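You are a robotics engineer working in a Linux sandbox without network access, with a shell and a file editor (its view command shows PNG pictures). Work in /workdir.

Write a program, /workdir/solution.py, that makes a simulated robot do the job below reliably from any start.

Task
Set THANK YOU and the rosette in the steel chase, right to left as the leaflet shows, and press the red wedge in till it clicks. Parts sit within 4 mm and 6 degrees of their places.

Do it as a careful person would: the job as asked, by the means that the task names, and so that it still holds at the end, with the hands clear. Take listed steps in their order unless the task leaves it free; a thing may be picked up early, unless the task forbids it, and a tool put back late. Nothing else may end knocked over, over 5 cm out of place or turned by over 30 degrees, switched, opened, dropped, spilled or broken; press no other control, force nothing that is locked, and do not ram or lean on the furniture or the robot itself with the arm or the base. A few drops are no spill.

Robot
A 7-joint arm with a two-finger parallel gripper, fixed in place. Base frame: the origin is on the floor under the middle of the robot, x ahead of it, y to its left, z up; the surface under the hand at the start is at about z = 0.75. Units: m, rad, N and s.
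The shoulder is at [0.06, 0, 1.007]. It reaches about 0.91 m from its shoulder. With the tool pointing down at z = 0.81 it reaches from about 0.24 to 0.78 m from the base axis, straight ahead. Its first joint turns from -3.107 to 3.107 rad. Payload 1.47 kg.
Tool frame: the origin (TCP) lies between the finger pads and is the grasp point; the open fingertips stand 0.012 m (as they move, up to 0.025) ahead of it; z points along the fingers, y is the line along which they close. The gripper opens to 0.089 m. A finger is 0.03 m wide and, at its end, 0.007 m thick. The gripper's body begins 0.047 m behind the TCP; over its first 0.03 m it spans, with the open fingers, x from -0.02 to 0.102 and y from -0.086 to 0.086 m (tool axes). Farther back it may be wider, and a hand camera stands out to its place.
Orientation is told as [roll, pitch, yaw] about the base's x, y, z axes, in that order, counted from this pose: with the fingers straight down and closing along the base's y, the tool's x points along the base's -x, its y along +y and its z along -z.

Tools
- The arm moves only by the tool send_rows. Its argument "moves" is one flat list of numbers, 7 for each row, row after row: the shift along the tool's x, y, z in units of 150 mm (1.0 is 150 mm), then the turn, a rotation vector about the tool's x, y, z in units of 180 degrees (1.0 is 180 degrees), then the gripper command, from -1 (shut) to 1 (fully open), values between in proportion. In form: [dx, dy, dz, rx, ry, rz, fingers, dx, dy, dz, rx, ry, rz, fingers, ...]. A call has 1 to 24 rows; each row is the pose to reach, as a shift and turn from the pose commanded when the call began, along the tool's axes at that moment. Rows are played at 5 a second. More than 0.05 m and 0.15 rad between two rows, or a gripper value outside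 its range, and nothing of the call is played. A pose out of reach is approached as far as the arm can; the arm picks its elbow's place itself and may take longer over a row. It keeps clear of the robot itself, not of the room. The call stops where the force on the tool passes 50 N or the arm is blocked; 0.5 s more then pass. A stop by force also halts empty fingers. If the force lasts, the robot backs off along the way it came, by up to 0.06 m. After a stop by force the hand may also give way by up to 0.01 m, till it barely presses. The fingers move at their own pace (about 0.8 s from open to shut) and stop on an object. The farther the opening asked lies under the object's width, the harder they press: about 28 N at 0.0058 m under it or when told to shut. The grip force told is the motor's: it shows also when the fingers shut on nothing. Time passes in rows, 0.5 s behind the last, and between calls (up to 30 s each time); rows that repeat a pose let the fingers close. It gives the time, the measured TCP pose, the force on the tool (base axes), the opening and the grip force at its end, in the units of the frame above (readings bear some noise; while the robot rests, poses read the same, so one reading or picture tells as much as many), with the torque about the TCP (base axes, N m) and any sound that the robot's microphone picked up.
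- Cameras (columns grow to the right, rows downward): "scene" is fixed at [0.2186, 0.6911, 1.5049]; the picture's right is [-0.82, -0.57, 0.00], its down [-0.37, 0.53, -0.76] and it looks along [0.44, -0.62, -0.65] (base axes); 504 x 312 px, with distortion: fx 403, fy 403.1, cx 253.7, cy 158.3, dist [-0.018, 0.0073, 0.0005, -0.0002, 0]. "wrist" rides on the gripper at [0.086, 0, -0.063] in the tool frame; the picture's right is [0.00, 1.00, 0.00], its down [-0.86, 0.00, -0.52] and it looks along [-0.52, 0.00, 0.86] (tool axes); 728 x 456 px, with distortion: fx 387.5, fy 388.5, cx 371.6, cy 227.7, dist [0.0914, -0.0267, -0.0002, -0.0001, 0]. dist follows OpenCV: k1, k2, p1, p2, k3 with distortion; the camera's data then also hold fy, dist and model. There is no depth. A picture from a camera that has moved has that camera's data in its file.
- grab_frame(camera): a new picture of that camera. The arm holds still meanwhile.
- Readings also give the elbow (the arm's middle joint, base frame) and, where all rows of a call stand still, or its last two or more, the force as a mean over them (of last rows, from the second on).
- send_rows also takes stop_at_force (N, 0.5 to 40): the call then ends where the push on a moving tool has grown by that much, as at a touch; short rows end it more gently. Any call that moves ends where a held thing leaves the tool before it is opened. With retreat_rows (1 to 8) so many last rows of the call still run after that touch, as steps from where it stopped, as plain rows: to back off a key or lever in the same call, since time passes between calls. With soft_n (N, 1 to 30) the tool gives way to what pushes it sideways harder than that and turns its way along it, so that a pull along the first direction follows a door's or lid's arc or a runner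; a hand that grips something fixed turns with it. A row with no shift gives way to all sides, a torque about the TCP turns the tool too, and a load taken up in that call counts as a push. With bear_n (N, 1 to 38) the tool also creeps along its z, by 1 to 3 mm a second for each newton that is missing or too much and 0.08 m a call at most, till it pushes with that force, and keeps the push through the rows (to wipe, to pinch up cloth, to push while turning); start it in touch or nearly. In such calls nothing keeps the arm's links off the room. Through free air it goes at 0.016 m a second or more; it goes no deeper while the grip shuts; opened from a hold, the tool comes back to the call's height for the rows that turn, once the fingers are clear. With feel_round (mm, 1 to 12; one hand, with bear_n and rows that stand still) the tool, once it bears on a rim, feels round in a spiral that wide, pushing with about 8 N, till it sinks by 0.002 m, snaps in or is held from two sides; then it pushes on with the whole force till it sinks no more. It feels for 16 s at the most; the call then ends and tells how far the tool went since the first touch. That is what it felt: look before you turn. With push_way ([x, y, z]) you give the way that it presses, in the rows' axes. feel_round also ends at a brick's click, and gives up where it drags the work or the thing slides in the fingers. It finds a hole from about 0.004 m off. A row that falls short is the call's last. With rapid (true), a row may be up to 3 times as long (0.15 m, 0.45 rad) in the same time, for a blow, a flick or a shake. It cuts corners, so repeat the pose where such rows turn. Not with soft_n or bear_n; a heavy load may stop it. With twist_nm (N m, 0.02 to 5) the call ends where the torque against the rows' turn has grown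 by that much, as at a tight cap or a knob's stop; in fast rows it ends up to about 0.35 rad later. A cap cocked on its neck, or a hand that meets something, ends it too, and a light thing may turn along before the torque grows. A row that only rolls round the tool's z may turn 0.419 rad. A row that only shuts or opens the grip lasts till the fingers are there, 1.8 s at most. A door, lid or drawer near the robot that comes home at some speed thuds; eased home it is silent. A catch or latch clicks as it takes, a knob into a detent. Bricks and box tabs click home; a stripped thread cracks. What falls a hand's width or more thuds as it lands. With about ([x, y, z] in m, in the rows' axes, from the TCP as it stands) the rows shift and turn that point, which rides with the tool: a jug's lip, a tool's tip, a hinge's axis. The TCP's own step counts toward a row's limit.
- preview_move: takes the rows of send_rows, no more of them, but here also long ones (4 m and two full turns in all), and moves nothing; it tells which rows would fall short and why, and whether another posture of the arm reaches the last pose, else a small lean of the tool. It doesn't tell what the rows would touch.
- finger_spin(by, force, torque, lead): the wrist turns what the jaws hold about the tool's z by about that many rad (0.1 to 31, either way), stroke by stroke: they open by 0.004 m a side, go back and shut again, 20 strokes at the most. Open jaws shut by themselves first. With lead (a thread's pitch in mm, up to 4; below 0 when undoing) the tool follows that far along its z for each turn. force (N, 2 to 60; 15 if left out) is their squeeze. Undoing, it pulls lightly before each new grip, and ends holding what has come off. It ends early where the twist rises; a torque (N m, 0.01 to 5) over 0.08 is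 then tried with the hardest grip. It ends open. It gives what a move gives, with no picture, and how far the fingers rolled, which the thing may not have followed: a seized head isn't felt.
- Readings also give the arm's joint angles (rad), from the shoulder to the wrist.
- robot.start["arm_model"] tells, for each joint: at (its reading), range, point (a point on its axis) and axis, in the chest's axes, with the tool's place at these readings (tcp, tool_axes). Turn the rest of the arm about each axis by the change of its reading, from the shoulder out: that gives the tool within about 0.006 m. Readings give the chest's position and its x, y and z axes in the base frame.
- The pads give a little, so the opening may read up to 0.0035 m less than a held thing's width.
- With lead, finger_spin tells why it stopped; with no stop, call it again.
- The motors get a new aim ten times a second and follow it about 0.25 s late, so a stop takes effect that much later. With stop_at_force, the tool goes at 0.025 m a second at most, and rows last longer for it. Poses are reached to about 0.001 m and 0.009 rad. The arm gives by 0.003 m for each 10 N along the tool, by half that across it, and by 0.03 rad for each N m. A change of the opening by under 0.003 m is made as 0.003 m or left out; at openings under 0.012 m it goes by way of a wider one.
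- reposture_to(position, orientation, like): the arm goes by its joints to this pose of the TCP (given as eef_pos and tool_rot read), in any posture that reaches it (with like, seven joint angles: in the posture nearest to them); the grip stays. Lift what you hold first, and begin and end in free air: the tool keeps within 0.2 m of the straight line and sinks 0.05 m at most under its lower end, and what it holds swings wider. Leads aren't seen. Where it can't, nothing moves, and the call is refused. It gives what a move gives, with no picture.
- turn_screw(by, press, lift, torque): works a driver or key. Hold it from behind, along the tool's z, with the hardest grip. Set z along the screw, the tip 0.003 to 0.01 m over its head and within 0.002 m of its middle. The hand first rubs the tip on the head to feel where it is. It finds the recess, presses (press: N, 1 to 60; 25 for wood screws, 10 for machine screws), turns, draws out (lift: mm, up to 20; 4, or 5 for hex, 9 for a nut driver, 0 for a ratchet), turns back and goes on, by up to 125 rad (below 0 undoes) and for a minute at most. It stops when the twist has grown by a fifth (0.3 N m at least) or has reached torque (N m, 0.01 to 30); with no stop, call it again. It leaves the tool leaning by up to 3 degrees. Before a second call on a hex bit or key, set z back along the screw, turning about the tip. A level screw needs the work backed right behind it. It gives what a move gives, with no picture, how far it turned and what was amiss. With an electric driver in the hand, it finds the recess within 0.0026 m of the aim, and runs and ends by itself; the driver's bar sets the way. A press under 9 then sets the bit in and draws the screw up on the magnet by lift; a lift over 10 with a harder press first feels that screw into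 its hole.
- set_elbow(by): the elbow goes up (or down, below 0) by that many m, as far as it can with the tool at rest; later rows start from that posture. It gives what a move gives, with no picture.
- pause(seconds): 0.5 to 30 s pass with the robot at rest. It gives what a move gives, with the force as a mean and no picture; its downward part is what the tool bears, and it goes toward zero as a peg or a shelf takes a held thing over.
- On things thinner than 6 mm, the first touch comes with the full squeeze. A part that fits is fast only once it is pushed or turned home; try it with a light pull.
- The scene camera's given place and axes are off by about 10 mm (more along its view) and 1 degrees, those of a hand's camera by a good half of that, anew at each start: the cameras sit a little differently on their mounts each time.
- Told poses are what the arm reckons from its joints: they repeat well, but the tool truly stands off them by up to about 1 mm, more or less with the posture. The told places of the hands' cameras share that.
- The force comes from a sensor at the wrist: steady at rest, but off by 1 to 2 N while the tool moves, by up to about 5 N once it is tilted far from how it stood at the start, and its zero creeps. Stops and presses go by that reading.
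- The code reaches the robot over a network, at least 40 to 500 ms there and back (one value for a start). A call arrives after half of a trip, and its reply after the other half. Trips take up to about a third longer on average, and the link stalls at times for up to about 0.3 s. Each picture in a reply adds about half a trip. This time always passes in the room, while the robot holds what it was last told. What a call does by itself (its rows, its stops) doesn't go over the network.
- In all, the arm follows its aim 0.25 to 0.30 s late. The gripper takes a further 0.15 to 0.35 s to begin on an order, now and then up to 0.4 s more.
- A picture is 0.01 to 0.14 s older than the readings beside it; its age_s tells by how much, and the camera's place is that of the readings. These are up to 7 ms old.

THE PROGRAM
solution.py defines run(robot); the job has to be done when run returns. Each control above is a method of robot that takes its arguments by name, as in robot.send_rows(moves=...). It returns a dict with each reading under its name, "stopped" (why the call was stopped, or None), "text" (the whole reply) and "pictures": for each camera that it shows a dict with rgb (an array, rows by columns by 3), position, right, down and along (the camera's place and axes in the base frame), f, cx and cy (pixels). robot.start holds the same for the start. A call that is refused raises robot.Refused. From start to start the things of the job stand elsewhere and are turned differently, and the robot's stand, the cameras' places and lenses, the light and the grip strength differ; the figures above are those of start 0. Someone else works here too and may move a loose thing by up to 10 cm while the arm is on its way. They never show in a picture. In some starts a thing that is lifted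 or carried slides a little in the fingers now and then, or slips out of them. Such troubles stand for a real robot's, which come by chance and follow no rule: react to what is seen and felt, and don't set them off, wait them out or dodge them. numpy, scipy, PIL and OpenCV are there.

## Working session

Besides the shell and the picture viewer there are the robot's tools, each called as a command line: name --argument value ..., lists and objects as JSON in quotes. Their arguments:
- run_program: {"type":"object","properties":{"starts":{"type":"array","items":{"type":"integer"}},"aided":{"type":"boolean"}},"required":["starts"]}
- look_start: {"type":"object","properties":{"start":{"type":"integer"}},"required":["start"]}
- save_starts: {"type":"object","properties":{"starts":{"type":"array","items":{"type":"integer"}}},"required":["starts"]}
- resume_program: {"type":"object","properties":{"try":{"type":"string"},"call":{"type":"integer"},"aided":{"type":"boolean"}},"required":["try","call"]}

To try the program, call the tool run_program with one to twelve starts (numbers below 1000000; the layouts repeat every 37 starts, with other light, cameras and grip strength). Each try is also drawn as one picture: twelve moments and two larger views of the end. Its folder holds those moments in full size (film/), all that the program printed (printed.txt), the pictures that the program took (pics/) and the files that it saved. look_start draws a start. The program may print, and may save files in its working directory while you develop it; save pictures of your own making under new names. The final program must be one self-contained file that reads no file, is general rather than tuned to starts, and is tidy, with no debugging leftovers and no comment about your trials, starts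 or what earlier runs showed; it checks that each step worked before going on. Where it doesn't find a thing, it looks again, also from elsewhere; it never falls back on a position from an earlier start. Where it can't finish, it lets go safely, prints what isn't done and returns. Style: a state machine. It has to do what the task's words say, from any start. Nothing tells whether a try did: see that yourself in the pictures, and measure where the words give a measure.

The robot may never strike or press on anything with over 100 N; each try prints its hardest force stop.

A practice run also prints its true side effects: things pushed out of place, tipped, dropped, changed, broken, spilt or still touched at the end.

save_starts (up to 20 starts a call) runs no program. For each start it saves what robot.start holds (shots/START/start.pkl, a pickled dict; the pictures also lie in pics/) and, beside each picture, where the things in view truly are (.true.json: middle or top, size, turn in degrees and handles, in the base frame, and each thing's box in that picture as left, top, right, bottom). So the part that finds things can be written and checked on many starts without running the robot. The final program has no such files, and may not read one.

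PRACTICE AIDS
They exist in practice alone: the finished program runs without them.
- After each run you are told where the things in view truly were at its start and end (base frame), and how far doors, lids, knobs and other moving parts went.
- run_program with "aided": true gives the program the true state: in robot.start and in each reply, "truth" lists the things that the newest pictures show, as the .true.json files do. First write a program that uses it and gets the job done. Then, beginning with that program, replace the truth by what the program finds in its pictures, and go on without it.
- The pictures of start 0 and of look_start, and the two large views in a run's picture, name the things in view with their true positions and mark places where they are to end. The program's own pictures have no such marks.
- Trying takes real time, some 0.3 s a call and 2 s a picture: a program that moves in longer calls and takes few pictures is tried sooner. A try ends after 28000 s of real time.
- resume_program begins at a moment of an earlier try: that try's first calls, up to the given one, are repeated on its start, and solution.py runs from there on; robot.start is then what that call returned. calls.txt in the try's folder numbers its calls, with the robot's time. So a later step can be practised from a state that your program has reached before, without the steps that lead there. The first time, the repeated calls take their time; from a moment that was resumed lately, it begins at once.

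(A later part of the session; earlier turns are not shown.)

```bash
cd /workdir; cat src/a_head.py src/b_things.py
```

```text
"""Set THANK YOU and the rosette in the steel chase and lock the line with the red wedge.

Everything is measured with the hand camera, which is first calibrated on the desk itself.
A part's frame has its origin in the part's middle, x along its width, y towards the top of
its letter and z out of its face. The chase's frame lies on the desk and has the same axes
as the letters set in it: the line begins at +x, by the arrow, and the wedge ends it at -x.
"""
import itertools
from collections import Counter
from dataclasses import dataclass, replace
from functools import cached_property, lru_cache

import cv2
import numpy as np
from scipy.linalg import block_diag
from scipy.optimize import least_squares
from scipy.spatial.transform import Rotation

MM = 0.001
DEG = np.pi / 180
EX, EY, EZ = np.eye(3)


# ---------------------------------------------------------------- geometry

def turn(vector):
    return cv2.Rodrigues(np.asarray(vector, float))[0]


def turn_of(matrix):
    return Rotation.from_matrix(matrix).as_rotvec()


def unit(vector):
    return vector / np.maximum(np.linalg.norm(vector, axis=-1, keepdims=True), 1e-12)


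def ramp(value, low, high):
    return np.clip((value - low) / (high - low), 0, 1)


def wrapped(angle):
    return (angle + np.pi) % (2 * np.pi) - np.pi


def bearing(vector):
    return np.arctan2(vector[1], vector[0])


def lattice(origin, step_x, step_y, columns, rows):
    return origin + np.arange(columns)[:, None] * step_x + np.arange(rows)[:, None, None] * step_y


class Pose:
    """A rigid frame: the columns of R are its axes and p is its origin."""

    def __init__(self, R=np.eye(3), p=(0, 0, 0)):
        self.R, self.p = np.array(R, float), np.array(p, float)

    def __mul__(self, other):
        return Pose(self.R @ other.R, self.at(other.p))

    def inverse(self):
        return Pose(self.R.T, -self.p @ self.R)

    def at(self, points):
        return np.asarray(points) @ self.R.T + self.p

    def local(self, points):
        return (np.asarray(points) - self.p) @ self.R

    def shifted(self, vector):
        return Pose(self.R, self.p + vector)

    def towards(self, other, share):
        return Pose(self.R @ turn(turn_of(self.R.T @ other.R) * share), self.p + (other.p - self.p) * share)

    def apart(self, other):
        return np.linalg.norm(self.p - other.p), np.linalg.norm(turn_of(self.R.T @ other.R))


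CORNER_SIGNS = np.array(list(itertools.product((-1, 1), repeat=3)))
QUARTER_TURNS = np.round(Rotation.create_group('O').as_matrix())


class Boxes:
    """A set of oriented boxes."""

    def __init__(self, R, middle, half):
        self.R, self.middle, self.half = R, middle, half

    @classmethod
    def of(cls, *spans):
        """Boxes along the axes, each given as (x0, x1, y0, y1, z0, z1) in mm."""
        ends = np.array(spans, float).reshape(-1, 3, 2) * MM
        return cls(np.tile(np.eye(3), (len(ends), 1, 1)), ends.mean(2), np.ptp(ends, axis=2) / 2)

    def __add__(self, other):
        return Boxes(np.concatenate([self.R, other.R]), np.concatenate([self.middle, other.middle]),
                     np.concatenate([self.half, other.half]))

    def __getitem__(self, which):
        return Boxes(self.R[which], self.middle[which], self.half[which])

    def placed(self, pose):
        return Boxes(pose.R @ self.R, pose.at(self.middle), self.half)

    def corners(self):
        return self.middle[:, None] + (CORNER_SIGNS * self.half[:, None]) @ self.R.transpose(0, 2, 1)

    def lowest(self):
        return self.corners()[..., 2].min()

    def gaps(self, other, shifts=None):
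        """Separation of each of these boxes from each of the others; below 0 where they overlap.

        With shifts, a last axis holds the separations for each shift of these boxes.
        """
        mine = self.R.transpose(0, 2, 1)[:, None]
        theirs = other.R.transpose(0, 2, 1)[None]
        crossed = np.cross(mine[:, :, :, None], theirs[:, :, None])
        crossed = crossed.reshape(len(self.half), len(other.half), 9, 3)
        size = crossed.shape[:2] + (3, 3)
        crossed = np.where(np.linalg.norm(crossed, axis=-1, keepdims=True) > 1e-3, unit(crossed), EZ)
        axes = np.concatenate([np.broadcast_to(mine, size), np.broadcast_to(theirs, size), crossed], 2)
        between = axes @ (other.middle[None] - self.middle[:, None])[..., None]
        reach = (np.abs(axes @ self.R[:, None]) @ self.half[:, None, :, None]
                 + np.abs(axes @ other.R[None]) @ other.half[None, :, :, None])
        if shifts is None:
            return (np.abs(between) - reach).max(2)[..., 0]
        return (np.abs(between - axes @ shifts.T) - reach).max(2)

    def gap(self, other):
        return self.gaps(other).min(initial=1)

    def hide(self, points, eye):
        """Which of the points lie behind a box, as seen from the eye."""
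        start = (points[None] - self.middle[:, None]) @ self.R
        way = (eye - points)[None] @ self.R + 1e-12
        first, second = (-self.half[:, None] - start) / way, (self.half[:, None] - start) / way
        enter, leave = np.minimum(first, second).max(2), np.maximum(first, second).min(2)
        return ((enter < leave) & (leave > 0) & (enter < 1)).any(0)


NOTHING = Boxes.of()


# ---------------------------------------------------------------- the hand and the things

DESK = 0.75
TOOL_DOWN = np.diag([-1.0, 1.0, -1.0])
FULL_OPENING = 89 * MM
FINGER_HALF_WIDTH = 15 * MM
TIP_AHEAD = 25 * MM
CAMERA_PLACE = np.array([86, 0, -63]) * MM
CAMERA_AXIS = np.array([-0.517, 0, 0.856])


def tip_ahead(opening):
    """How far the fingertips stand ahead of the TCP."""
    return np.interp(opening / MM, [0, 24, 35, 50, 70, 89], [24.5, 25, 24.6, 22.9, 18.7, 12.3]) * MM


def hand_boxes(opening, closed_to=None):
    """The hand in the tool frame, pads first, with the room that the pads sweep as they close."""
    tip, out = tip_ahead(opening) / MM, opening / MM / 2
    inner = out if closed_to is None else closed_to / MM / 2
    finger = [(-15, 15, inner, out + 7, -20, tip), (-9, 9, out + 2, out + 13.5, -20, tip - 9),
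              (-17, 17, out + 1, out + 28, -47, tip - 42)]
    spans = [(x0, x1, side * y0, side * y1, z0, z1)
             for x0, x1, y0, y1, z0, z1 in finger for side in (1, -1)]
    return Boxes.of(*spans, (-24, 106, -90, 90, -80, -43), (-42, 106, -90, 90, -150, -77),
                    (-52, 52, -60, 60, -300, -150))


LINE = ['T', 'H', 'A', 'N', 'K', 'blank', 'Y', 'O', 'U', 'rosette', 'wedge']
SPARES = ['S', 'R', 'E']
WIDTH = dict(T=18, H=20, A=21, N=20, K=20, blank=12, Y=20, O=21, U=20, rosette=27, wedge=20, S=18, R=19.5, E=17)
TWO_WAY = {'N', 'O', 'rosette', 'blank', 'wedge'}

# Mirrored outlines as x, y pairs in mm; a second outline is a hole.
GLYPHS = {
    'T': [(-6.1, 10, 6.1, 10, 6.1, 6.1, 2.8, 6.1, 2.8, -10, -2.8, -10, -2.8, 6.1, -6.1, 6.1)],
    'H': [(-7, 10, -1.3, 10, -1.3, 2.9, 1.3, 2.9, 1.3, 10, 7, 10, 7, -10, 1.3, -10, 1.3, -1,
           -1.3, -1, -1.3, -10, -7, -10)],
    'A': [(-5, 10, 5, 10, 7.7, -10, 2.1, -10, 1.6, -6.6, -1.6, -6.6, -2.1, -10, -7.7, -10),
          (0, 6.7, 1.2, -3.3, -1.2, -3.3)],
    'N': [(-7, 10, -1.5, 10, -1.5, 0.2, 1.4, 10, 7, 10, 7, -10, 1.5, -10, 1.5, 0.2, -1.7, -10, -7, -10)],
    'K': [(-6.4, 10, -0.9, 10, 1.4, 2.2, 1.4, 10, 7, 10, 7, -10, 1.4, -10, 1.4, -0.2, -1.2, -10,
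           -7, -10, -3.5, 1.1)],
    'Y': [(-7, 10, -1.6, 10, 0, 3.7, 1.6, 10, 7, 10, 2.7, -4.6, 2.7, -10, -2.7, -10, -2.7, -4.6)],
    'O': [(-2.5, 10, 2.5, 10, 5.9, 8.4, 7.5, 5, 7.5, -5, 5.9, -8.4, 2.5, -10, -2.5, -10, -5.9, -8.4,
           -7.5, -5, -7.5, 5, -5.9, 8.4), (0, 6.3, 1.4, 5.4, 1.4, -5.4, 0, -6.3, -1.4, -5.4, -1.4, 5.4)],
    'U': [(-7, 10, -1.3, 10, -1.3, -5.4, 0, -6.3, 1.3, -5.4, 1.3, 10, 7, 10, 7, -5, 5.6, -8.5, 2.5, -10,
           -2.5, -10, -5.6, -8.5, -7, -5)],
    'S': [(-6, 4, -5, 8.2, -1.5, 10, 2, 10, 5, 8.3, 6, 4.5, 4.5, 1, -0.8, -3.2, -1.2, -5.4, 0, -6.2,
           1.2, -5.4, 1.2, -2.4, 6, -2.4, 5.4, -7.8, 2, -10, -2, -10, -5.2, -8, -6.1, -4.4, -4.6, -1,
           0.8, 3.4, 1.1, 5.6, 0, 6.3, -1.1, 5.6, -1.1, 4)],
    'R': [(6.7, 10, 6.7, -10, 1.2, -10, 1.2, -0.8, -1, -1, -1, -10, -6.4, -10, -6.4, -2.4, -4.4, 0.8,
           -6.7, 3.4, -6.4, 7.6, -3, 10), (1.2, 6.4, 1.2, 2.5, -1.3, 2.8, -1.3, 6.1)],
    'E': [(-5.5, 10, 5.6, 10, 5.6, -10, -5.6, -10, -5.6, -6, 0, -6, 0, -1.6, -5.2, -1.6, -5.2, 2.3,
           0, 2.3, 0, 6, -5.5, 6)],
    'rosette': [tuple(c for a in np.arange(64) * np.pi / 32 for c in
                      (radius + 0.4 * np.cos(16 * a)) * np.array([np.cos(a), 0.955 * np.sin(a)]))
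                for radius in (10, 8.6)],
}
GLYPH_STEP = 0.5 * MM

# Colour mixes in which the inside of an edge outshines its outside; 0 stands for any change.
BRIGHT = np.array([0.4, 0.35, 0.25])
DARK = -BRIGHT
WARM = np.array([1.0, 0, -1.0])
RED = np.array([0.7, -0.7, 0])
ANY = np.zeros(3)
WOOD_CLASS, FACE_CLASS, RED_CLASS = range(3)


def outline(ring, facing, mix, spacing, beyond=None, flip=False):
    """Edge samples round a flat ring of points.

    Each row holds the point, the way out of the ring, the face's normal, the normal of the face
    beyond the edge (0 for a marking) and the colour mix.
    """
    ring = np.asarray(ring, float)
    sense = np.sign(np.cross(ring, np.roll(ring, -1, 0)).sum(0) @ facing) * (-1 if flip else 1)
    rows = []
    for a, b in zip(ring, np.roll(ring, -1, 0)):
        count = max(1, round(np.linalg.norm(b - a) / spacing))
        out = unit(np.cross(b - a, facing)) * sense
        other = np.zeros(3) if beyond is None else beyond(out)
        rows += [np.r_[a + (b - a) * (k + 0.5) / count, out, facing, other, mix] for k in range(count)]
    return np.array(rows)


def level_ring(pairs, height):
    return np.array([(x, y, height) for x, y in np.reshape(pairs, (-1, 2))]) * MM


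def rectangle(x0, x1, y0, y1, height):
    return level_ring((x0, y0, x1, y0, x1, y1, x0, y1), height)


def prism_outline(section, half_depth, mix):
    """Silhouette samples of a convex x-z section (mm) drawn out along y."""
    section = np.array(section, float)
    ends = [np.insert(section, 1, side * half_depth, axis=1) * MM for side in (1, -1)]
    middle = ends[0].mean(0) * (1, 0, 1)
    sides = [np.array([ends[0][k - 1], ends[0][k], ends[1][k], ends[1][k - 1]]) for k in range(len(section))]
    faces = ends + sides
    normals = unit(np.array([np.cross(f[1] - f[0], f[2] - f[1]) for f in faces]))
    normals *= np.sign([(f[0] - middle) @ n for f, n in zip(faces, normals)])[:, None]
    offsets = np.array([f[0] @ n for f, n in zip(faces, normals)])
    rows = []
    for k, face in enumerate(faces):
        samples = outline(face, normals[k], mix, 3.5 * MM)
        distance = np.abs(samples[:, :3] @ normals.T - offsets) + (np.arange(len(faces)) == k)
        samples[:, 9:12] = normals[distance.argmin(1)]
        rows.append(samples)
    return np.vstack(rows)


def upright_section(half_width, low, high):
    return [(-half_width, low), (half_width, low), (half_width, high), (-half_width, high)]


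def skin(boxes, kind, top_kind, count=5):
    """Surface patches of boxes: point, normal, area in mm^2 and colour class."""
    steps = (np.arange(count) + 0.5) / count * 2 - 1
    rows = []
    for middle, half in zip(boxes.middle, boxes.half):
        for axis, sign, a, b in itertools.product(range(3), (1, -1), steps, steps):
            normal = sign * np.eye(3)[axis]
            point = middle + half * np.roll([sign, a, b], axis)
            area = 4 * half.prod() / half[axis] / count ** 2 / MM ** 2
            covered = (np.abs(point + normal * MM - boxes.middle) < boxes.half).all(1).any()
            if not covered:
                rows.append(np.r_[point, normal, area, top_kind if normal[2] > 0 else kind])
    return np.array(rows, np.float32)


class Shape:
    """What a part looks like and how much room it takes."""

    def __init__(self, name):
        self.name = name
        half = WIDTH.get(name, 20) / 2
        if name == 'wedge':
            self.boxes = Boxes.of((-half, half, -12, 12, -12, 4.6), (-8, 8, -8, 8, 4.6, 17.8),
                                  (-7, 7, -12, 12, -17.8, -12))
            body = [(-5.8, -17.8), (5.8, -17.8), (9.8, -11.8), (9.8, 4.6), (-9.8, 4.6), (-9.8, -11.8)]
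            self.edges = np.vstack([prism_outline(body, 11.9, RED),
                                    prism_outline(upright_section(7.6, 4.6, 17.5), 7.6, RED)])
            self.skin = skin(self.boxes, RED_CLASS, RED_CLASS, 4)
        elif name == 'blank':
            self.boxes = Boxes.of((-half, half, -12, 12, -9.75, 9.75))
            self.edges = prism_outline(upright_section(half - 0.2, -9.6, 9.5), 11.8, WARM)
            self.skin = skin(self.boxes, WOOD_CLASS, WOOD_CLASS)
        else:
            self.boxes = Boxes.of((-half, half, -12, 12, -11.6, 11.6))
            wood = prism_outline(upright_section(half - 0.2, -11.5, 10.1), 11.85, WARM)
            rings = [outline(level_ring(ring, 11.6), EZ, BRIGHT, 3 * MM, flip=k > 0)
                     for k, ring in enumerate(GLYPHS.get(name, []))]
            rim = outline(rectangle(0.3 - half, half - 0.3, -11.8, 11.8, 11.4), EZ, DARK, 3.5 * MM)
            self.edges = np.vstack([wood[wood[:, 8] < 0.5], rim] + rings)
            self.skin = skin(self.boxes, WOOD_CLASS, FACE_CLASS)
        self.plain_edges = self.edges[(self.edges[:, 12:] != BRIGHT).any(1)]
        self.held_edges = self.edges.copy()
        if name not in GLYPHS:
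            self.held_edges[np.abs(np.cross(self.edges[:, 6:9], self.edges[:, 3:6])[:, 1]) > 0.9, 9:] = 0
        self.half = np.abs(self.boxes.corners()).max((0, 1))
        self.twins = [np.eye(3)]
        if name in TWO_WAY:
            self.twins += [np.diag([-1.0, -1.0, 1.0])]
        if name == 'blank':
            self.twins += [np.diag([1.0, -1.0, -1.0]), np.diag([-1.0, 1.0, -1.0])]

    @cached_property
    def glyph(self):
        """The face as a small picture, 23 mm square, with x to the right and y down."""
        fine = np.zeros((470, 470), np.uint8)
        for k, ring in enumerate(GLYPHS[self.name]):
            corners = np.round(np.reshape(ring, (-1, 2)) * 20 + 234.5).astype(np.int32)
            cv2.fillPoly(fine, [corners], 0 if k else 255)
        if self.name == 'rosette':
            cv2.circle(fine, (235, 235), 136, 150, 26)
            cv2.circle(fine, (235, 235), 90, 55, -1)
        small = cv2.resize(fine.astype(np.float32), (47, 47), interpolation=cv2.INTER_AREA)
        return cv2.GaussianBlur(small, (0, 0), 1.3)


shape_of = lru_cache(None)(Shape)

CHASE_TOP = 14 * MM
CHASE_FLOOR = 4 * MM
LINE_START = 111.3 * MM
LINE_END = -110.9 * MM
CHASE_BOXES = Boxes.of((-124, 124, 12.6, 30.5, 0, 14), (-124, 124, -30.5, -12.6, 0, 14),
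                       (111.3, 124, -13, 13, 0, 14), (-124, -110.9, -13, 13, 0, 14), (-124, 124, -13, 13, 0, 4))
CHASE_MARKS = [rectangle(-109.6, -91.5, 15.3, 26.7, 14), rectangle(-109.6, -91.5, -26.7, -15.3, 14)]
CHASE_ARROW = level_ring((79.6, -21.5, 91.6, -15.5, 91.6, -19.5, 109.6, -19.5, 109.6, -23.5, 91.6, -23.5,
                          91.6, -27.5), 14)
CHASE_EDGES = np.vstack([outline(rectangle(-123.8, 123.8, -30.4, 30.4, 14), EZ, ANY, 4 * MM),
                         outline(rectangle(-110.9, 111.3, -12.7, 12.7, 14), EZ, ANY, 4 * MM),
                         outline(CHASE_ARROW, EZ, BRIGHT, 2 * MM)]
                        + [outline(mark, EZ, RED, 2 * MM) for mark in CHASE_MARKS])

BOARD_TOP = 8 * MM
BOARD_BOXES = Boxes.of((-88, 88, -132, 132, 0, 8), *[(x - 1.5, x + 1.5, -131, 131, 8, 11)
                                                     for x in (-84, -28, 28, 84)])
BOARD_EDGES = outline(rectangle(-88, 88, -132, 132, 7.5), EZ, ANY, 6 * MM)

# Room to keep free for the stamp case, its knob and the leaflet behind the board, and the tools beside it.
BEHIND_BOXES = Boxes.of((0, 300, -400, 400, 0, 44), (28, 300, -400, 400, 0, 64), (96, 300, -250, 600, 0, 110),
                        (120, 300, -250, 600, 0, 300))
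BESIDE_BOXES = Boxes.of((-185, 120, -700, -335, 0, 95))
DESK_BOX = Boxes.of((-2000, 2000, -2000, 2000, -200, 0))
```

```bash
cd /workdir; cat src/c_vision.py
```

```text
# ---------------------------------------------------------------- pictures

class Optics:
    """What is learnt about the hand camera: how it sits on its mount, and its colour cast."""

    def __init__(self):
        self.mount = np.zeros(6)
        self.white = np.ones(3, np.float32)
        self.margin = 61


class Picture:
    def __init__(self, data, tool, opening, optics):
        self.raw, self.tool, self.opening, self.optics = data['rgb'], tool, opening, optics
        self.focal = np.array([data['f'], data.get('fy', data['f'])], float)
        self.centre = np.array([data['cx'], data['cy']], float)
        self.dist = np.array(data.get('dist', np.zeros(5)), float)
        left, _, right = np.linalg.svd(np.column_stack([data['right'], data['down'], data['along']]))
        self.told = Pose(left @ right, data['position'])
        self.refresh()

    def refresh(self):
        """Take over the latest calibration."""
        self.camera = self.told * Pose(turn(self.optics.mount[3:]), self.optics.mount[:3])
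        self.eye = self.camera.p
        for name in ('rgb', 'clear', 'tones', 'classes'):
            self.__dict__.pop(name, None)

    def project(self, points):
        local = self.camera.local(points)
        depth = np.maximum(local[..., 2], MM)
        x, y = local[..., 0] / depth, local[..., 1] / depth
        k1, k2, p1, p2 = self.dist[:4]
        r = np.minimum(x * x + y * y, 2.0)
        gain = 1 + r * (k1 + r * k2)
        bent = np.stack([x * gain + 2 * p1 * x * y + p2 * (r + 2 * x * x),
                         y * gain + 2 * p2 * x * y + p1 * (r + 2 * y * y)], -1)
        return bent * self.focal + self.centre

    def slopes(self, points):
        """Pixels per metre as the points move along the base's axes, as (n, 2, 3)."""
        moved = self.project(points[:, None] + np.eye(3) * 1e-5) - self.project(points)[:, None]
        return moved.transpose(0, 2, 1) / 1e-5

    def rays(self, pixels):
        """Directions of pixels in the camera's frame."""
        matrix = np.array([[self.focal[0], 0, self.centre[0]], [0, self.focal[1], self.centre[1]], EZ])
        flat = cv2.undistortPoints(np.reshape(pixels, (-1, 1, 2)).astype(float), matrix, self.dist)[:, 0]
        return unit(np.c_[flat, np.ones(len(flat))])

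    @staticmethod
    def read(image, pixels):
        """The image's values at pixels given as (rows, columns, 2); 0 outside it."""
        return cv2.remap(image, np.clip(pixels, -9, 9999).astype(np.float32), None, cv2.INTER_LINEAR)

    def sample(self, image, points):
        return self.read(image, self.project(points))

    def shows(self, points):
        return self.sample(self.clear, np.reshape(points, (1, -1, 3)))[0] > 0.99

    def silhouette(self, boxes):
        mask = np.zeros(self.raw.shape[:2], np.uint8)
        for corners in self.project(boxes.corners()):
            cv2.fillConvexPoly(mask, cv2.convexHull(np.clip(corners, -9999, 9999).round().astype(np.int32)), 1)
        return mask

    @cached_property
    def rgb(self):
        return cv2.GaussianBlur(self.raw.astype(np.float32), (0, 0), 0.7) / self.optics.white

    @cached_property
    def clear(self):
        """1 where the fingers do not hide the desk."""
        fingers = self.silhouette(hand_boxes(self.opening)[:6].placed(self.tool))
        fingers[[0, -1]] = fingers[:, [0, -1]] = 0
        return 1 - cv2.dilate(fingers, np.ones((self.optics.margin,) * 2, np.uint8)).astype(np.float32)

    @cached_property
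    def tones(self):
        """Per pixel: how warm, how pink, and how much warmer than the dark desk."""
        r, g, b = cv2.split(self.rgb)
        total = r + g + b + 3
        warm, pink = (r - b) / total, (r - 2 * g + b) / total
        brown = (r - b)[(warm > 0.1) & (np.abs(pink) < 0.06) & (self.clear > 0)]
        desk = np.clip(np.percentile(brown, 45), 10, 30) if len(brown) > 1000 else 18
        return warm, pink, (r - b) / np.float32(desk)

    @cached_property
    def classes(self):
        """Evidence from -1 to 1 for bare wood, a stamp's face and red plastic."""
        warm, pink, level = self.tones
        red = ramp(pink, 0.14, 0.24) * ramp(warm, 0.1, 0.2)
        brown = ramp(warm, 0.05, 0.11) * (1 - red)
        pinkish = ramp(pink, 0.012, 0.04)
        wood = brown * (1 - 0.7 * pinkish) * (0.3 + 0.7 * ramp(level, 0.9, 1.9))
        face = brown * (0.15 + 0.85 * pinkish) * (0.5 + 0.5 * ramp(level, 0.4, 1.2))
        return ((2 * np.stack([wood, face, red]) - 1) * self.clear).astype(np.float32)


def plan_view(pictures, layer, points):
    """Mean of one layer of the pictures at the points, and how many pictures show each."""
    seen = [picture.sample(picture.clear, points) > 0.99 for picture in pictures]
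    total = sum(picture.sample(layer(picture), points) * mask for picture, mask in zip(pictures, seen))
    count = np.sum(seen, 0)
    return total / np.maximum(count, 1), count


# ---------------------------------------------------------------- calibration

def matched_rays(pictures, middle):
    """Pairs of rays from two pictures each that meet at one feature on the desk."""
    step, size = 0.8 * MM, 720
    corner = middle - step * size / 2 * (EX + EY)
    plane = lattice(corner, step * EX, step * EY, size, size)
    sift, features = cv2.SIFT_create(1500, contrastThreshold=0.02), []
    for picture in pictures:
        pixels = picture.project(plane)
        grey = picture.read(cv2.cvtColor(picture.raw, cv2.COLOR_RGB2GRAY), pixels)
        usable = cv2.erode((picture.read(picture.clear, pixels) > 0.99).astype(np.uint8), np.ones((13, 13)))
        keys, codes = sift.detectAndCompute(grey, usable)
        if len(keys) > 20:
            places = corner + np.array([(k.pt[0] - 0.25, k.pt[1] - 0.25, 0) for k in keys]) * step
            features.append((picture, places, codes, np.array([k.angle for k in keys]),
                             picture.rays(picture.project(places))))
    pairs = []
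    for a, b in itertools.combinations(features, 2):
        for best, second in cv2.BFMatcher().knnMatch(a[2], b[2], k=2):
            i, j = best.queryIdx, best.trainIdx
            if (best.distance < 0.75 * second.distance and np.linalg.norm(a[1][i] - b[1][j]) < 60 * MM
                    and abs((a[3][i] - b[3][j] + 180) % 360 - 180) < 20):
                pairs.append((a[0].told, b[0].told, a[4][i], b[4][j]))
    return pairs


def calibrate(optics, pictures, middle):
    """Find the camera's true seat from features seen from several sides; middle lies on the desk."""
    pairs = matched_rays(pictures, middle + 4 * MM * EZ)
    if len(pairs) < 80:
        return False
    axes = [np.array([pair[k].R for pair in pairs]) for k in (0, 1)]
    places = [np.array([pair[k].p for pair in pairs]) for k in (0, 1)]
    rays = [np.array([pair[k] for pair in pairs]) for k in (2, 3)]

    def meeting(mount):
        a, b = [(axes[k] @ (rays[k] @ turn(mount[3:]).T)[..., None])[..., 0] for k in (0, 1)]
        eyes = [places[k] + axes[k] @ mount[:3] for k in (0, 1)]
        normal, base = np.cross(a, b), eyes[1] - eyes[0]
        sine = np.linalg.norm(normal, axis=1) + 1e-9
        reach = (np.cross(base, b) * normal).sum(1) / sine ** 2
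        miss = (base * normal).sum(1) / sine * 0.25 / np.maximum(reach, 0.05)
        return miss, eyes[0][:, 2] + a[:, 2] * reach - middle[2], sine

    def errors(mount, on_desk):
        miss, height, sine = meeting(mount)
        return np.r_[miss, (height * sine)[on_desk], mount[:3] * 0.02, mount[3:] * 0.01]

    mount, on_desk = optics.mount, []
    for scale in (3, 1, 0.3, 0.3, 0.3):
        mount = least_squares(errors, mount, args=(on_desk,), loss='cauchy', f_scale=scale * MM,
                              x_scale=[MM] * 3 + [3 * MM] * 3).x
        miss, height, _ = meeting(mount)
        near = height[(np.abs(height) < 6 * MM) & (np.abs(miss) < MM)]
        if scale < 1 and len(near) > 30:
            on_desk = np.flatnonzero(np.abs(height - np.median(near)) < 2 * MM)
    if np.median(np.abs(miss)) > 0.6 * MM:
        return False
    pixels = np.vstack([picture.raw[::4, ::4].reshape(-1, 3) for picture in pictures]).astype(np.float32)
    paper = np.median(pixels[pixels.min(1) > np.percentile(pixels.min(1), 90)], 0)
    optics.mount, optics.white, optics.margin = mount, paper / paper.mean(), 7
    for picture in pictures:
        picture.refresh()
    return True


# ---------------------------------------------------------------- fitting shapes to pictures

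def edge_offsets(picture, edges, pose, reach, cover):
    """Look for each visible edge sample across its edge.

    Gives the rows of the pose's linear equations, the offsets found (m) and their contrasts.
    """
    points = pose.at(edges[:, :3])
    sight = unit(pose.local(picture.eye) - edges[:, :3])
    facing, beyond = (edges[:, 6:9] * sight).sum(1), (edges[:, 9:12] * sight).sum(1)
    marking = ~edges[:, 9:12].any(1)
    keep = np.where(marking, facing > 0.2, (facing > 0) & (beyond <= 0))
    keep &= ~cover.hide(points + (sight * 2 * MM + edges[:, 3:6] * 0.7 * MM) @ pose.R.T, picture.eye)
    keep &= picture.shows(points)
    if not keep.any():
        return np.zeros((0, 6)), np.zeros(0), np.zeros(0)
    edges, points = edges[keep], points[keep]
    pixels, slopes = picture.project(points), picture.slopes(points)
    along = unit((slopes @ (np.cross(edges[:, 6:9], edges[:, 3:6]) @ pose.R.T)[..., None])[..., 0])
    across = along[:, ::-1] * (1, -1)
    pull = (across[:, None] @ slopes)[:, 0]
    sense = np.sign((pull * (edges[:, 3:6] @ pose.R.T)).sum(1))[:, None]
    across, pull = across * sense, pull * sense
    scale = np.linalg.norm(pull, axis=1)
    span = np.maximum(reach * scale, 1.6)
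    steps = np.linspace(-1, 1, 21) * span[:, None]
    line = pixels[:, None] + steps[..., None] * across[:, None]
    change = sum(picture.read(picture.rgb, line + (side * along - across)[:, None])
                 - picture.read(picture.rgb, line + (side * along + across)[:, None]) for side in (-0.8, 0.8)) / 2
    mix = edges[:, 12:15]
    contrast = np.where(mix.any(1)[:, None], (change * mix[:, None]).sum(2), np.linalg.norm(change, axis=2) / 1.7)
    contrast *= picture.read(picture.clear, line + 1.5 * np.sign(steps)[..., None] * across[:, None]) > 0.99
    peak = (contrast[:, 1:-1] >= contrast[:, :-2]) & (contrast[:, 1:-1] > contrast[:, 2:])
    merit = np.sqrt(np.maximum(contrast[:, 1:-1], 0)) * peak * (1 - 0.5 * np.linspace(-0.9, 0.9, 19) ** 2)
    rows, best = np.arange(len(points)), merit.argmax(1) + 1
    before, top, after = (contrast[rows, best + k] for k in (-1, 0, 1))
    fine = np.clip((before - after) / np.minimum(2 * (before - 2 * top + after), -1e-6), -0.5, 0.5)
    offset = (steps[rows, best] + fine * span / 10) / scale
    way = pull / scale[:, None]
    return np.c_[way, np.cross(points - pose.p, way)], offset, top * (merit.max(1) > 0)


def leeway(shifts, turns, axes=np.eye(3)):
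    """How far a pose may well be off along (mm) and about (degrees) the axes, as columns of motions."""
    return block_diag(axes * shifts * MM, axes * turns * DEG)


ANY_WAY = leeway(5, 20)
ON_DESK = leeway((8, 8, 0), (0, 0, 10))


def fit_edges(pictures, edges, pose, reaches, cover=lambda pose: NOTHING, freedom=ANY_WAY):
    """Move a pose until its edges lie on those in the pictures; also gives the share of edges found.

    reaches are the search ranges (mm) of the passes.
    """
    drift, support = np.zeros(6), 0.0
    for reach in np.array(reaches) * MM:
        found = [edge_offsets(picture, edges, pose, reach, cover(pose)) for picture in pictures]
        rows, offset, contrast = (np.concatenate(part) for part in zip(*found))
        if len(offset) < 10:
            return pose, 0.0
        rows, strength, step = rows @ freedom, ramp(contrast, 2, 12), np.zeros(6)
        for _ in range(4):
            weight = strength / (1 + ((offset - rows @ step) / (0.3 * reach)) ** 2) ** 2 / MM ** 2
            step = np.linalg.solve(rows.T @ (rows * weight[:, None]) + np.eye(6), rows.T @ (weight * offset) - drift)
        drift, motion = drift + step, freedom @ step
        pose = Pose(turn(motion[3:]) @ pose.R, pose.p + motion[:3])
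        support = np.mean(ramp(contrast, 2, 6) * np.exp(-((offset - rows @ step) / (0.8 * MM)) ** 2))
    return pose, support


class Region:
    """The pictures' colour evidence round one place, to rate many poses of a shape at once."""

    def __init__(self, pictures, middle, taken=NOTHING):
        self.middle, self.views = middle, []
        for picture in pictures:
            to_eye = picture.eye - middle
            axis = unit(-to_eye)
            right = unit(np.cross(axis, picture.camera.R[:, 1]))
            axes = np.array([right, np.cross(axis, right), axis])
            pixels = picture.project(lattice(middle - 40 * MM * (axes[0] + axes[1]), axes[0] * MM, axes[1] * MM, 81, 81))
            free = 1 - picture.silhouette(taken).astype(np.float32)
            layers = np.stack([picture.read(layer, pixels) for layer in picture.classes])
            layers = np.minimum(layers, 2 * picture.read(free, pixels) - 0.1)
            layers = np.stack([cv2.GaussianBlur(layer, (0, 0), 1.0) for layer in layers])
            self.views.append((axes.astype(np.float32), np.float32(np.linalg.norm(to_eye)), layers.ravel()))

    def rate(self, shape, turns, places):
        """Area (mm^2, mean over the pictures) that each pose explains, less what speaks against it."""
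        points, normals, area = shape.skin[:, :3].T, shape.skin[:, 3:6].T, shape.skin[:, 6]
        layer = shape.skin[:, 7].astype(np.int32) * 81 * 81
        turns, shifts = turns.astype(np.float32), (places - self.middle).astype(np.float32)
        total = 0
        for axes, distance, layers in self.views:
            local = axes @ turns
            seen = (local.reshape(-1, 3) @ points).reshape(len(turns), 3, -1) + (shifts @ axes.T)[..., None]
            zoom = distance * 1000 / (distance + seen[:, 2])
            column, row = (np.clip(seen[:, k] * zoom + 40.5, 0, 80).astype(np.int32) for k in (0, 1))
            total += (layers[layer + row * 81 + column] * np.maximum(-local[:, 2] @ normals, 0)) @ area
        return total / len(self.views)

    def search(self, shape):
        """The best few poses of the shape here, out of all its turns."""
        random = np.random.default_rng(0)
        turns = np.concatenate([Rotation.random(1000, random).as_matrix()]
                               + [turn(EZ * k * 10 * DEG) @ QUARTER_TURNS for k in range(9)])
        places = np.tile(self.middle, (len(turns), 1))
        rates = self.rate(shape, turns, places)
        for keep, tries, passes, shift, angle in ((90, 4, 3, 2.5, 9), (30, 6, 4, 1.5, 6), (8, 16, 6, 0.7, 3)):
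            order = np.argsort(-rates)[:keep]
            turns, places, rates = turns[order], places[order], rates[order]
            for _ in range(passes):
                spins = Rotation.from_rotvec(random.normal(0, angle * DEG / 1.5, (keep * tries, 3))).as_matrix()
                new_turns = spins @ np.repeat(turns, tries, 0)
                new_places = np.repeat(places, tries, 0) + random.normal(0, shift * MM / 1.5, (keep * tries, 3))
                new_rates = self.rate(shape, new_turns, new_places)
                best = new_rates.reshape(keep, tries).argmax(1) + np.arange(keep) * tries
                better = new_rates[best] > rates
                best = best[better]
                turns[better], places[better], rates[better] = new_turns[best], new_places[best], new_rates[best]
        poses = []
        for k in np.argsort(-rates):
            pose = Pose(turns[k], places[k])
            if all(pose.apart(other * Pose(twin))[1] > 15 * DEG for other in poses for twin in shape.twins):
                poses.append(pose)
        return poses[:3]


def face_views(pictures, pose, margin, cover=NOTHING):
    """Flat views of a letter block's face, each with a weight for how well it is seen."""
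    size = 47 + 2 * margin
    corner = np.array([-GLYPH_STEP * (size // 2)] * 2 + [11.6 * MM])
    face = pose.at(lattice(corner, EX * GLYPH_STEP, EY * GLYPH_STEP, size, size))
    probes = pose.at([(x * MM, y * MM, 13 * MM) for x in (-6, 0, 6) for y in (-8, 0, 8)])
    views = []
    for picture in pictures:
        sight = picture.eye - probes[4]
        slant = unit(sight) @ pose.R[:, 2]
        if slant > 0.22 and picture.shows(probes).all() and cover.hide(probes, picture.eye).sum() < 2:
            views.append((picture.sample(picture.rgb, face) @ BRIGHT.astype(np.float32),
                          slant * 0.3 / np.linalg.norm(sight)))
    return views


def glyph_inset(shape):
    inset = max(0, round(23.5 - (shape.half[0] - MM) / GLYPH_STEP))
    return slice(1, -1), slice(inset, 47 - inset)


def glyph_match(pictures, shape, pose, cover=NOTHING):
    """Correlation of the face with the shape's glyph, and how well the face is seen."""
    views, window = face_views(pictures, pose, 0, cover), glyph_inset(shape)
    if not views:
        return 0.0, 0.0
    matches = [cv2.matchTemplate(view[window], shape.glyph[window], cv2.TM_CCOEFF_NORMED)[0, 0] for view, _ in views]
    weights = np.array([weight for _, weight in views])
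    return float(np.average(matches, weights=weights ** 2)), weights.max()


def glyph_guesses(pictures, pose, names, cover):
    """The letters and poses that suit the face of a roughly placed block, best first."""
    guesses = []
    for angle in (quarter * 90 + nudge for quarter in range(4) for nudge in (-7, 0, 7)):
        turned = pose * Pose(turn(EZ * angle * DEG))
        views = sorted(face_views(pictures, turned, 8, cover), key=lambda view: -view[1])[:3]
        if not views:
            continue
        merged = sum(view * np.float32(weight / (view.std() + 1)) for view, weight in views)
        for name in names:
            shape = shape_of(name)
            window = glyph_inset(shape)
            match = cv2.matchTemplate(merged[:, window[1].start:window[1].stop + 16][1:-1], shape.glyph[window],
                                      cv2.TM_CCOEFF_NORMED)
            _, best, _, (column, row) = cv2.minMaxLoc(match)
            shift = Pose(p=np.array([column - 8, row - 8, 0]) * GLYPH_STEP)
            guesses.append((best, name, round(angle / 90) % (2 if name in TWO_WAY else 4), turned * shift))
    distinct = {}
    for best, name, quarter, guess in sorted(guesses, key=lambda guess: -guess[0]):
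        distinct.setdefault((name, quarter), (best, name, guess))
    return list(distinct.values())


@dataclass(eq=False)
class Part:
    """A part as last seen; sure is False for a letter block whose face has not been read."""
    name: str
    pose: Pose
    merit: float = 0.0
    sure: bool = True

    @property
    def shape(self):
        return shape_of(self.name)

    @property
    def boxes(self):
        return self.shape.boxes.placed(self.pose)

    @property
    def upright(self):
        return max((self.pose.R @ twin)[2, 2] for twin in self.shape.twins) > np.cos(8 * DEG)


def fit_part(pictures, shape, pose, cover, reaches=(2.5, 2, 1.5, 1.2), edges=None, freedom=ANY_WAY):
    own = Boxes(shape.boxes.R, shape.boxes.middle, shape.boxes.half - 1.2 * MM)
    return fit_edges(pictures, shape.edges if edges is None else edges, pose, reaches,
                     lambda now: cover + own.placed(now), freedom)
```

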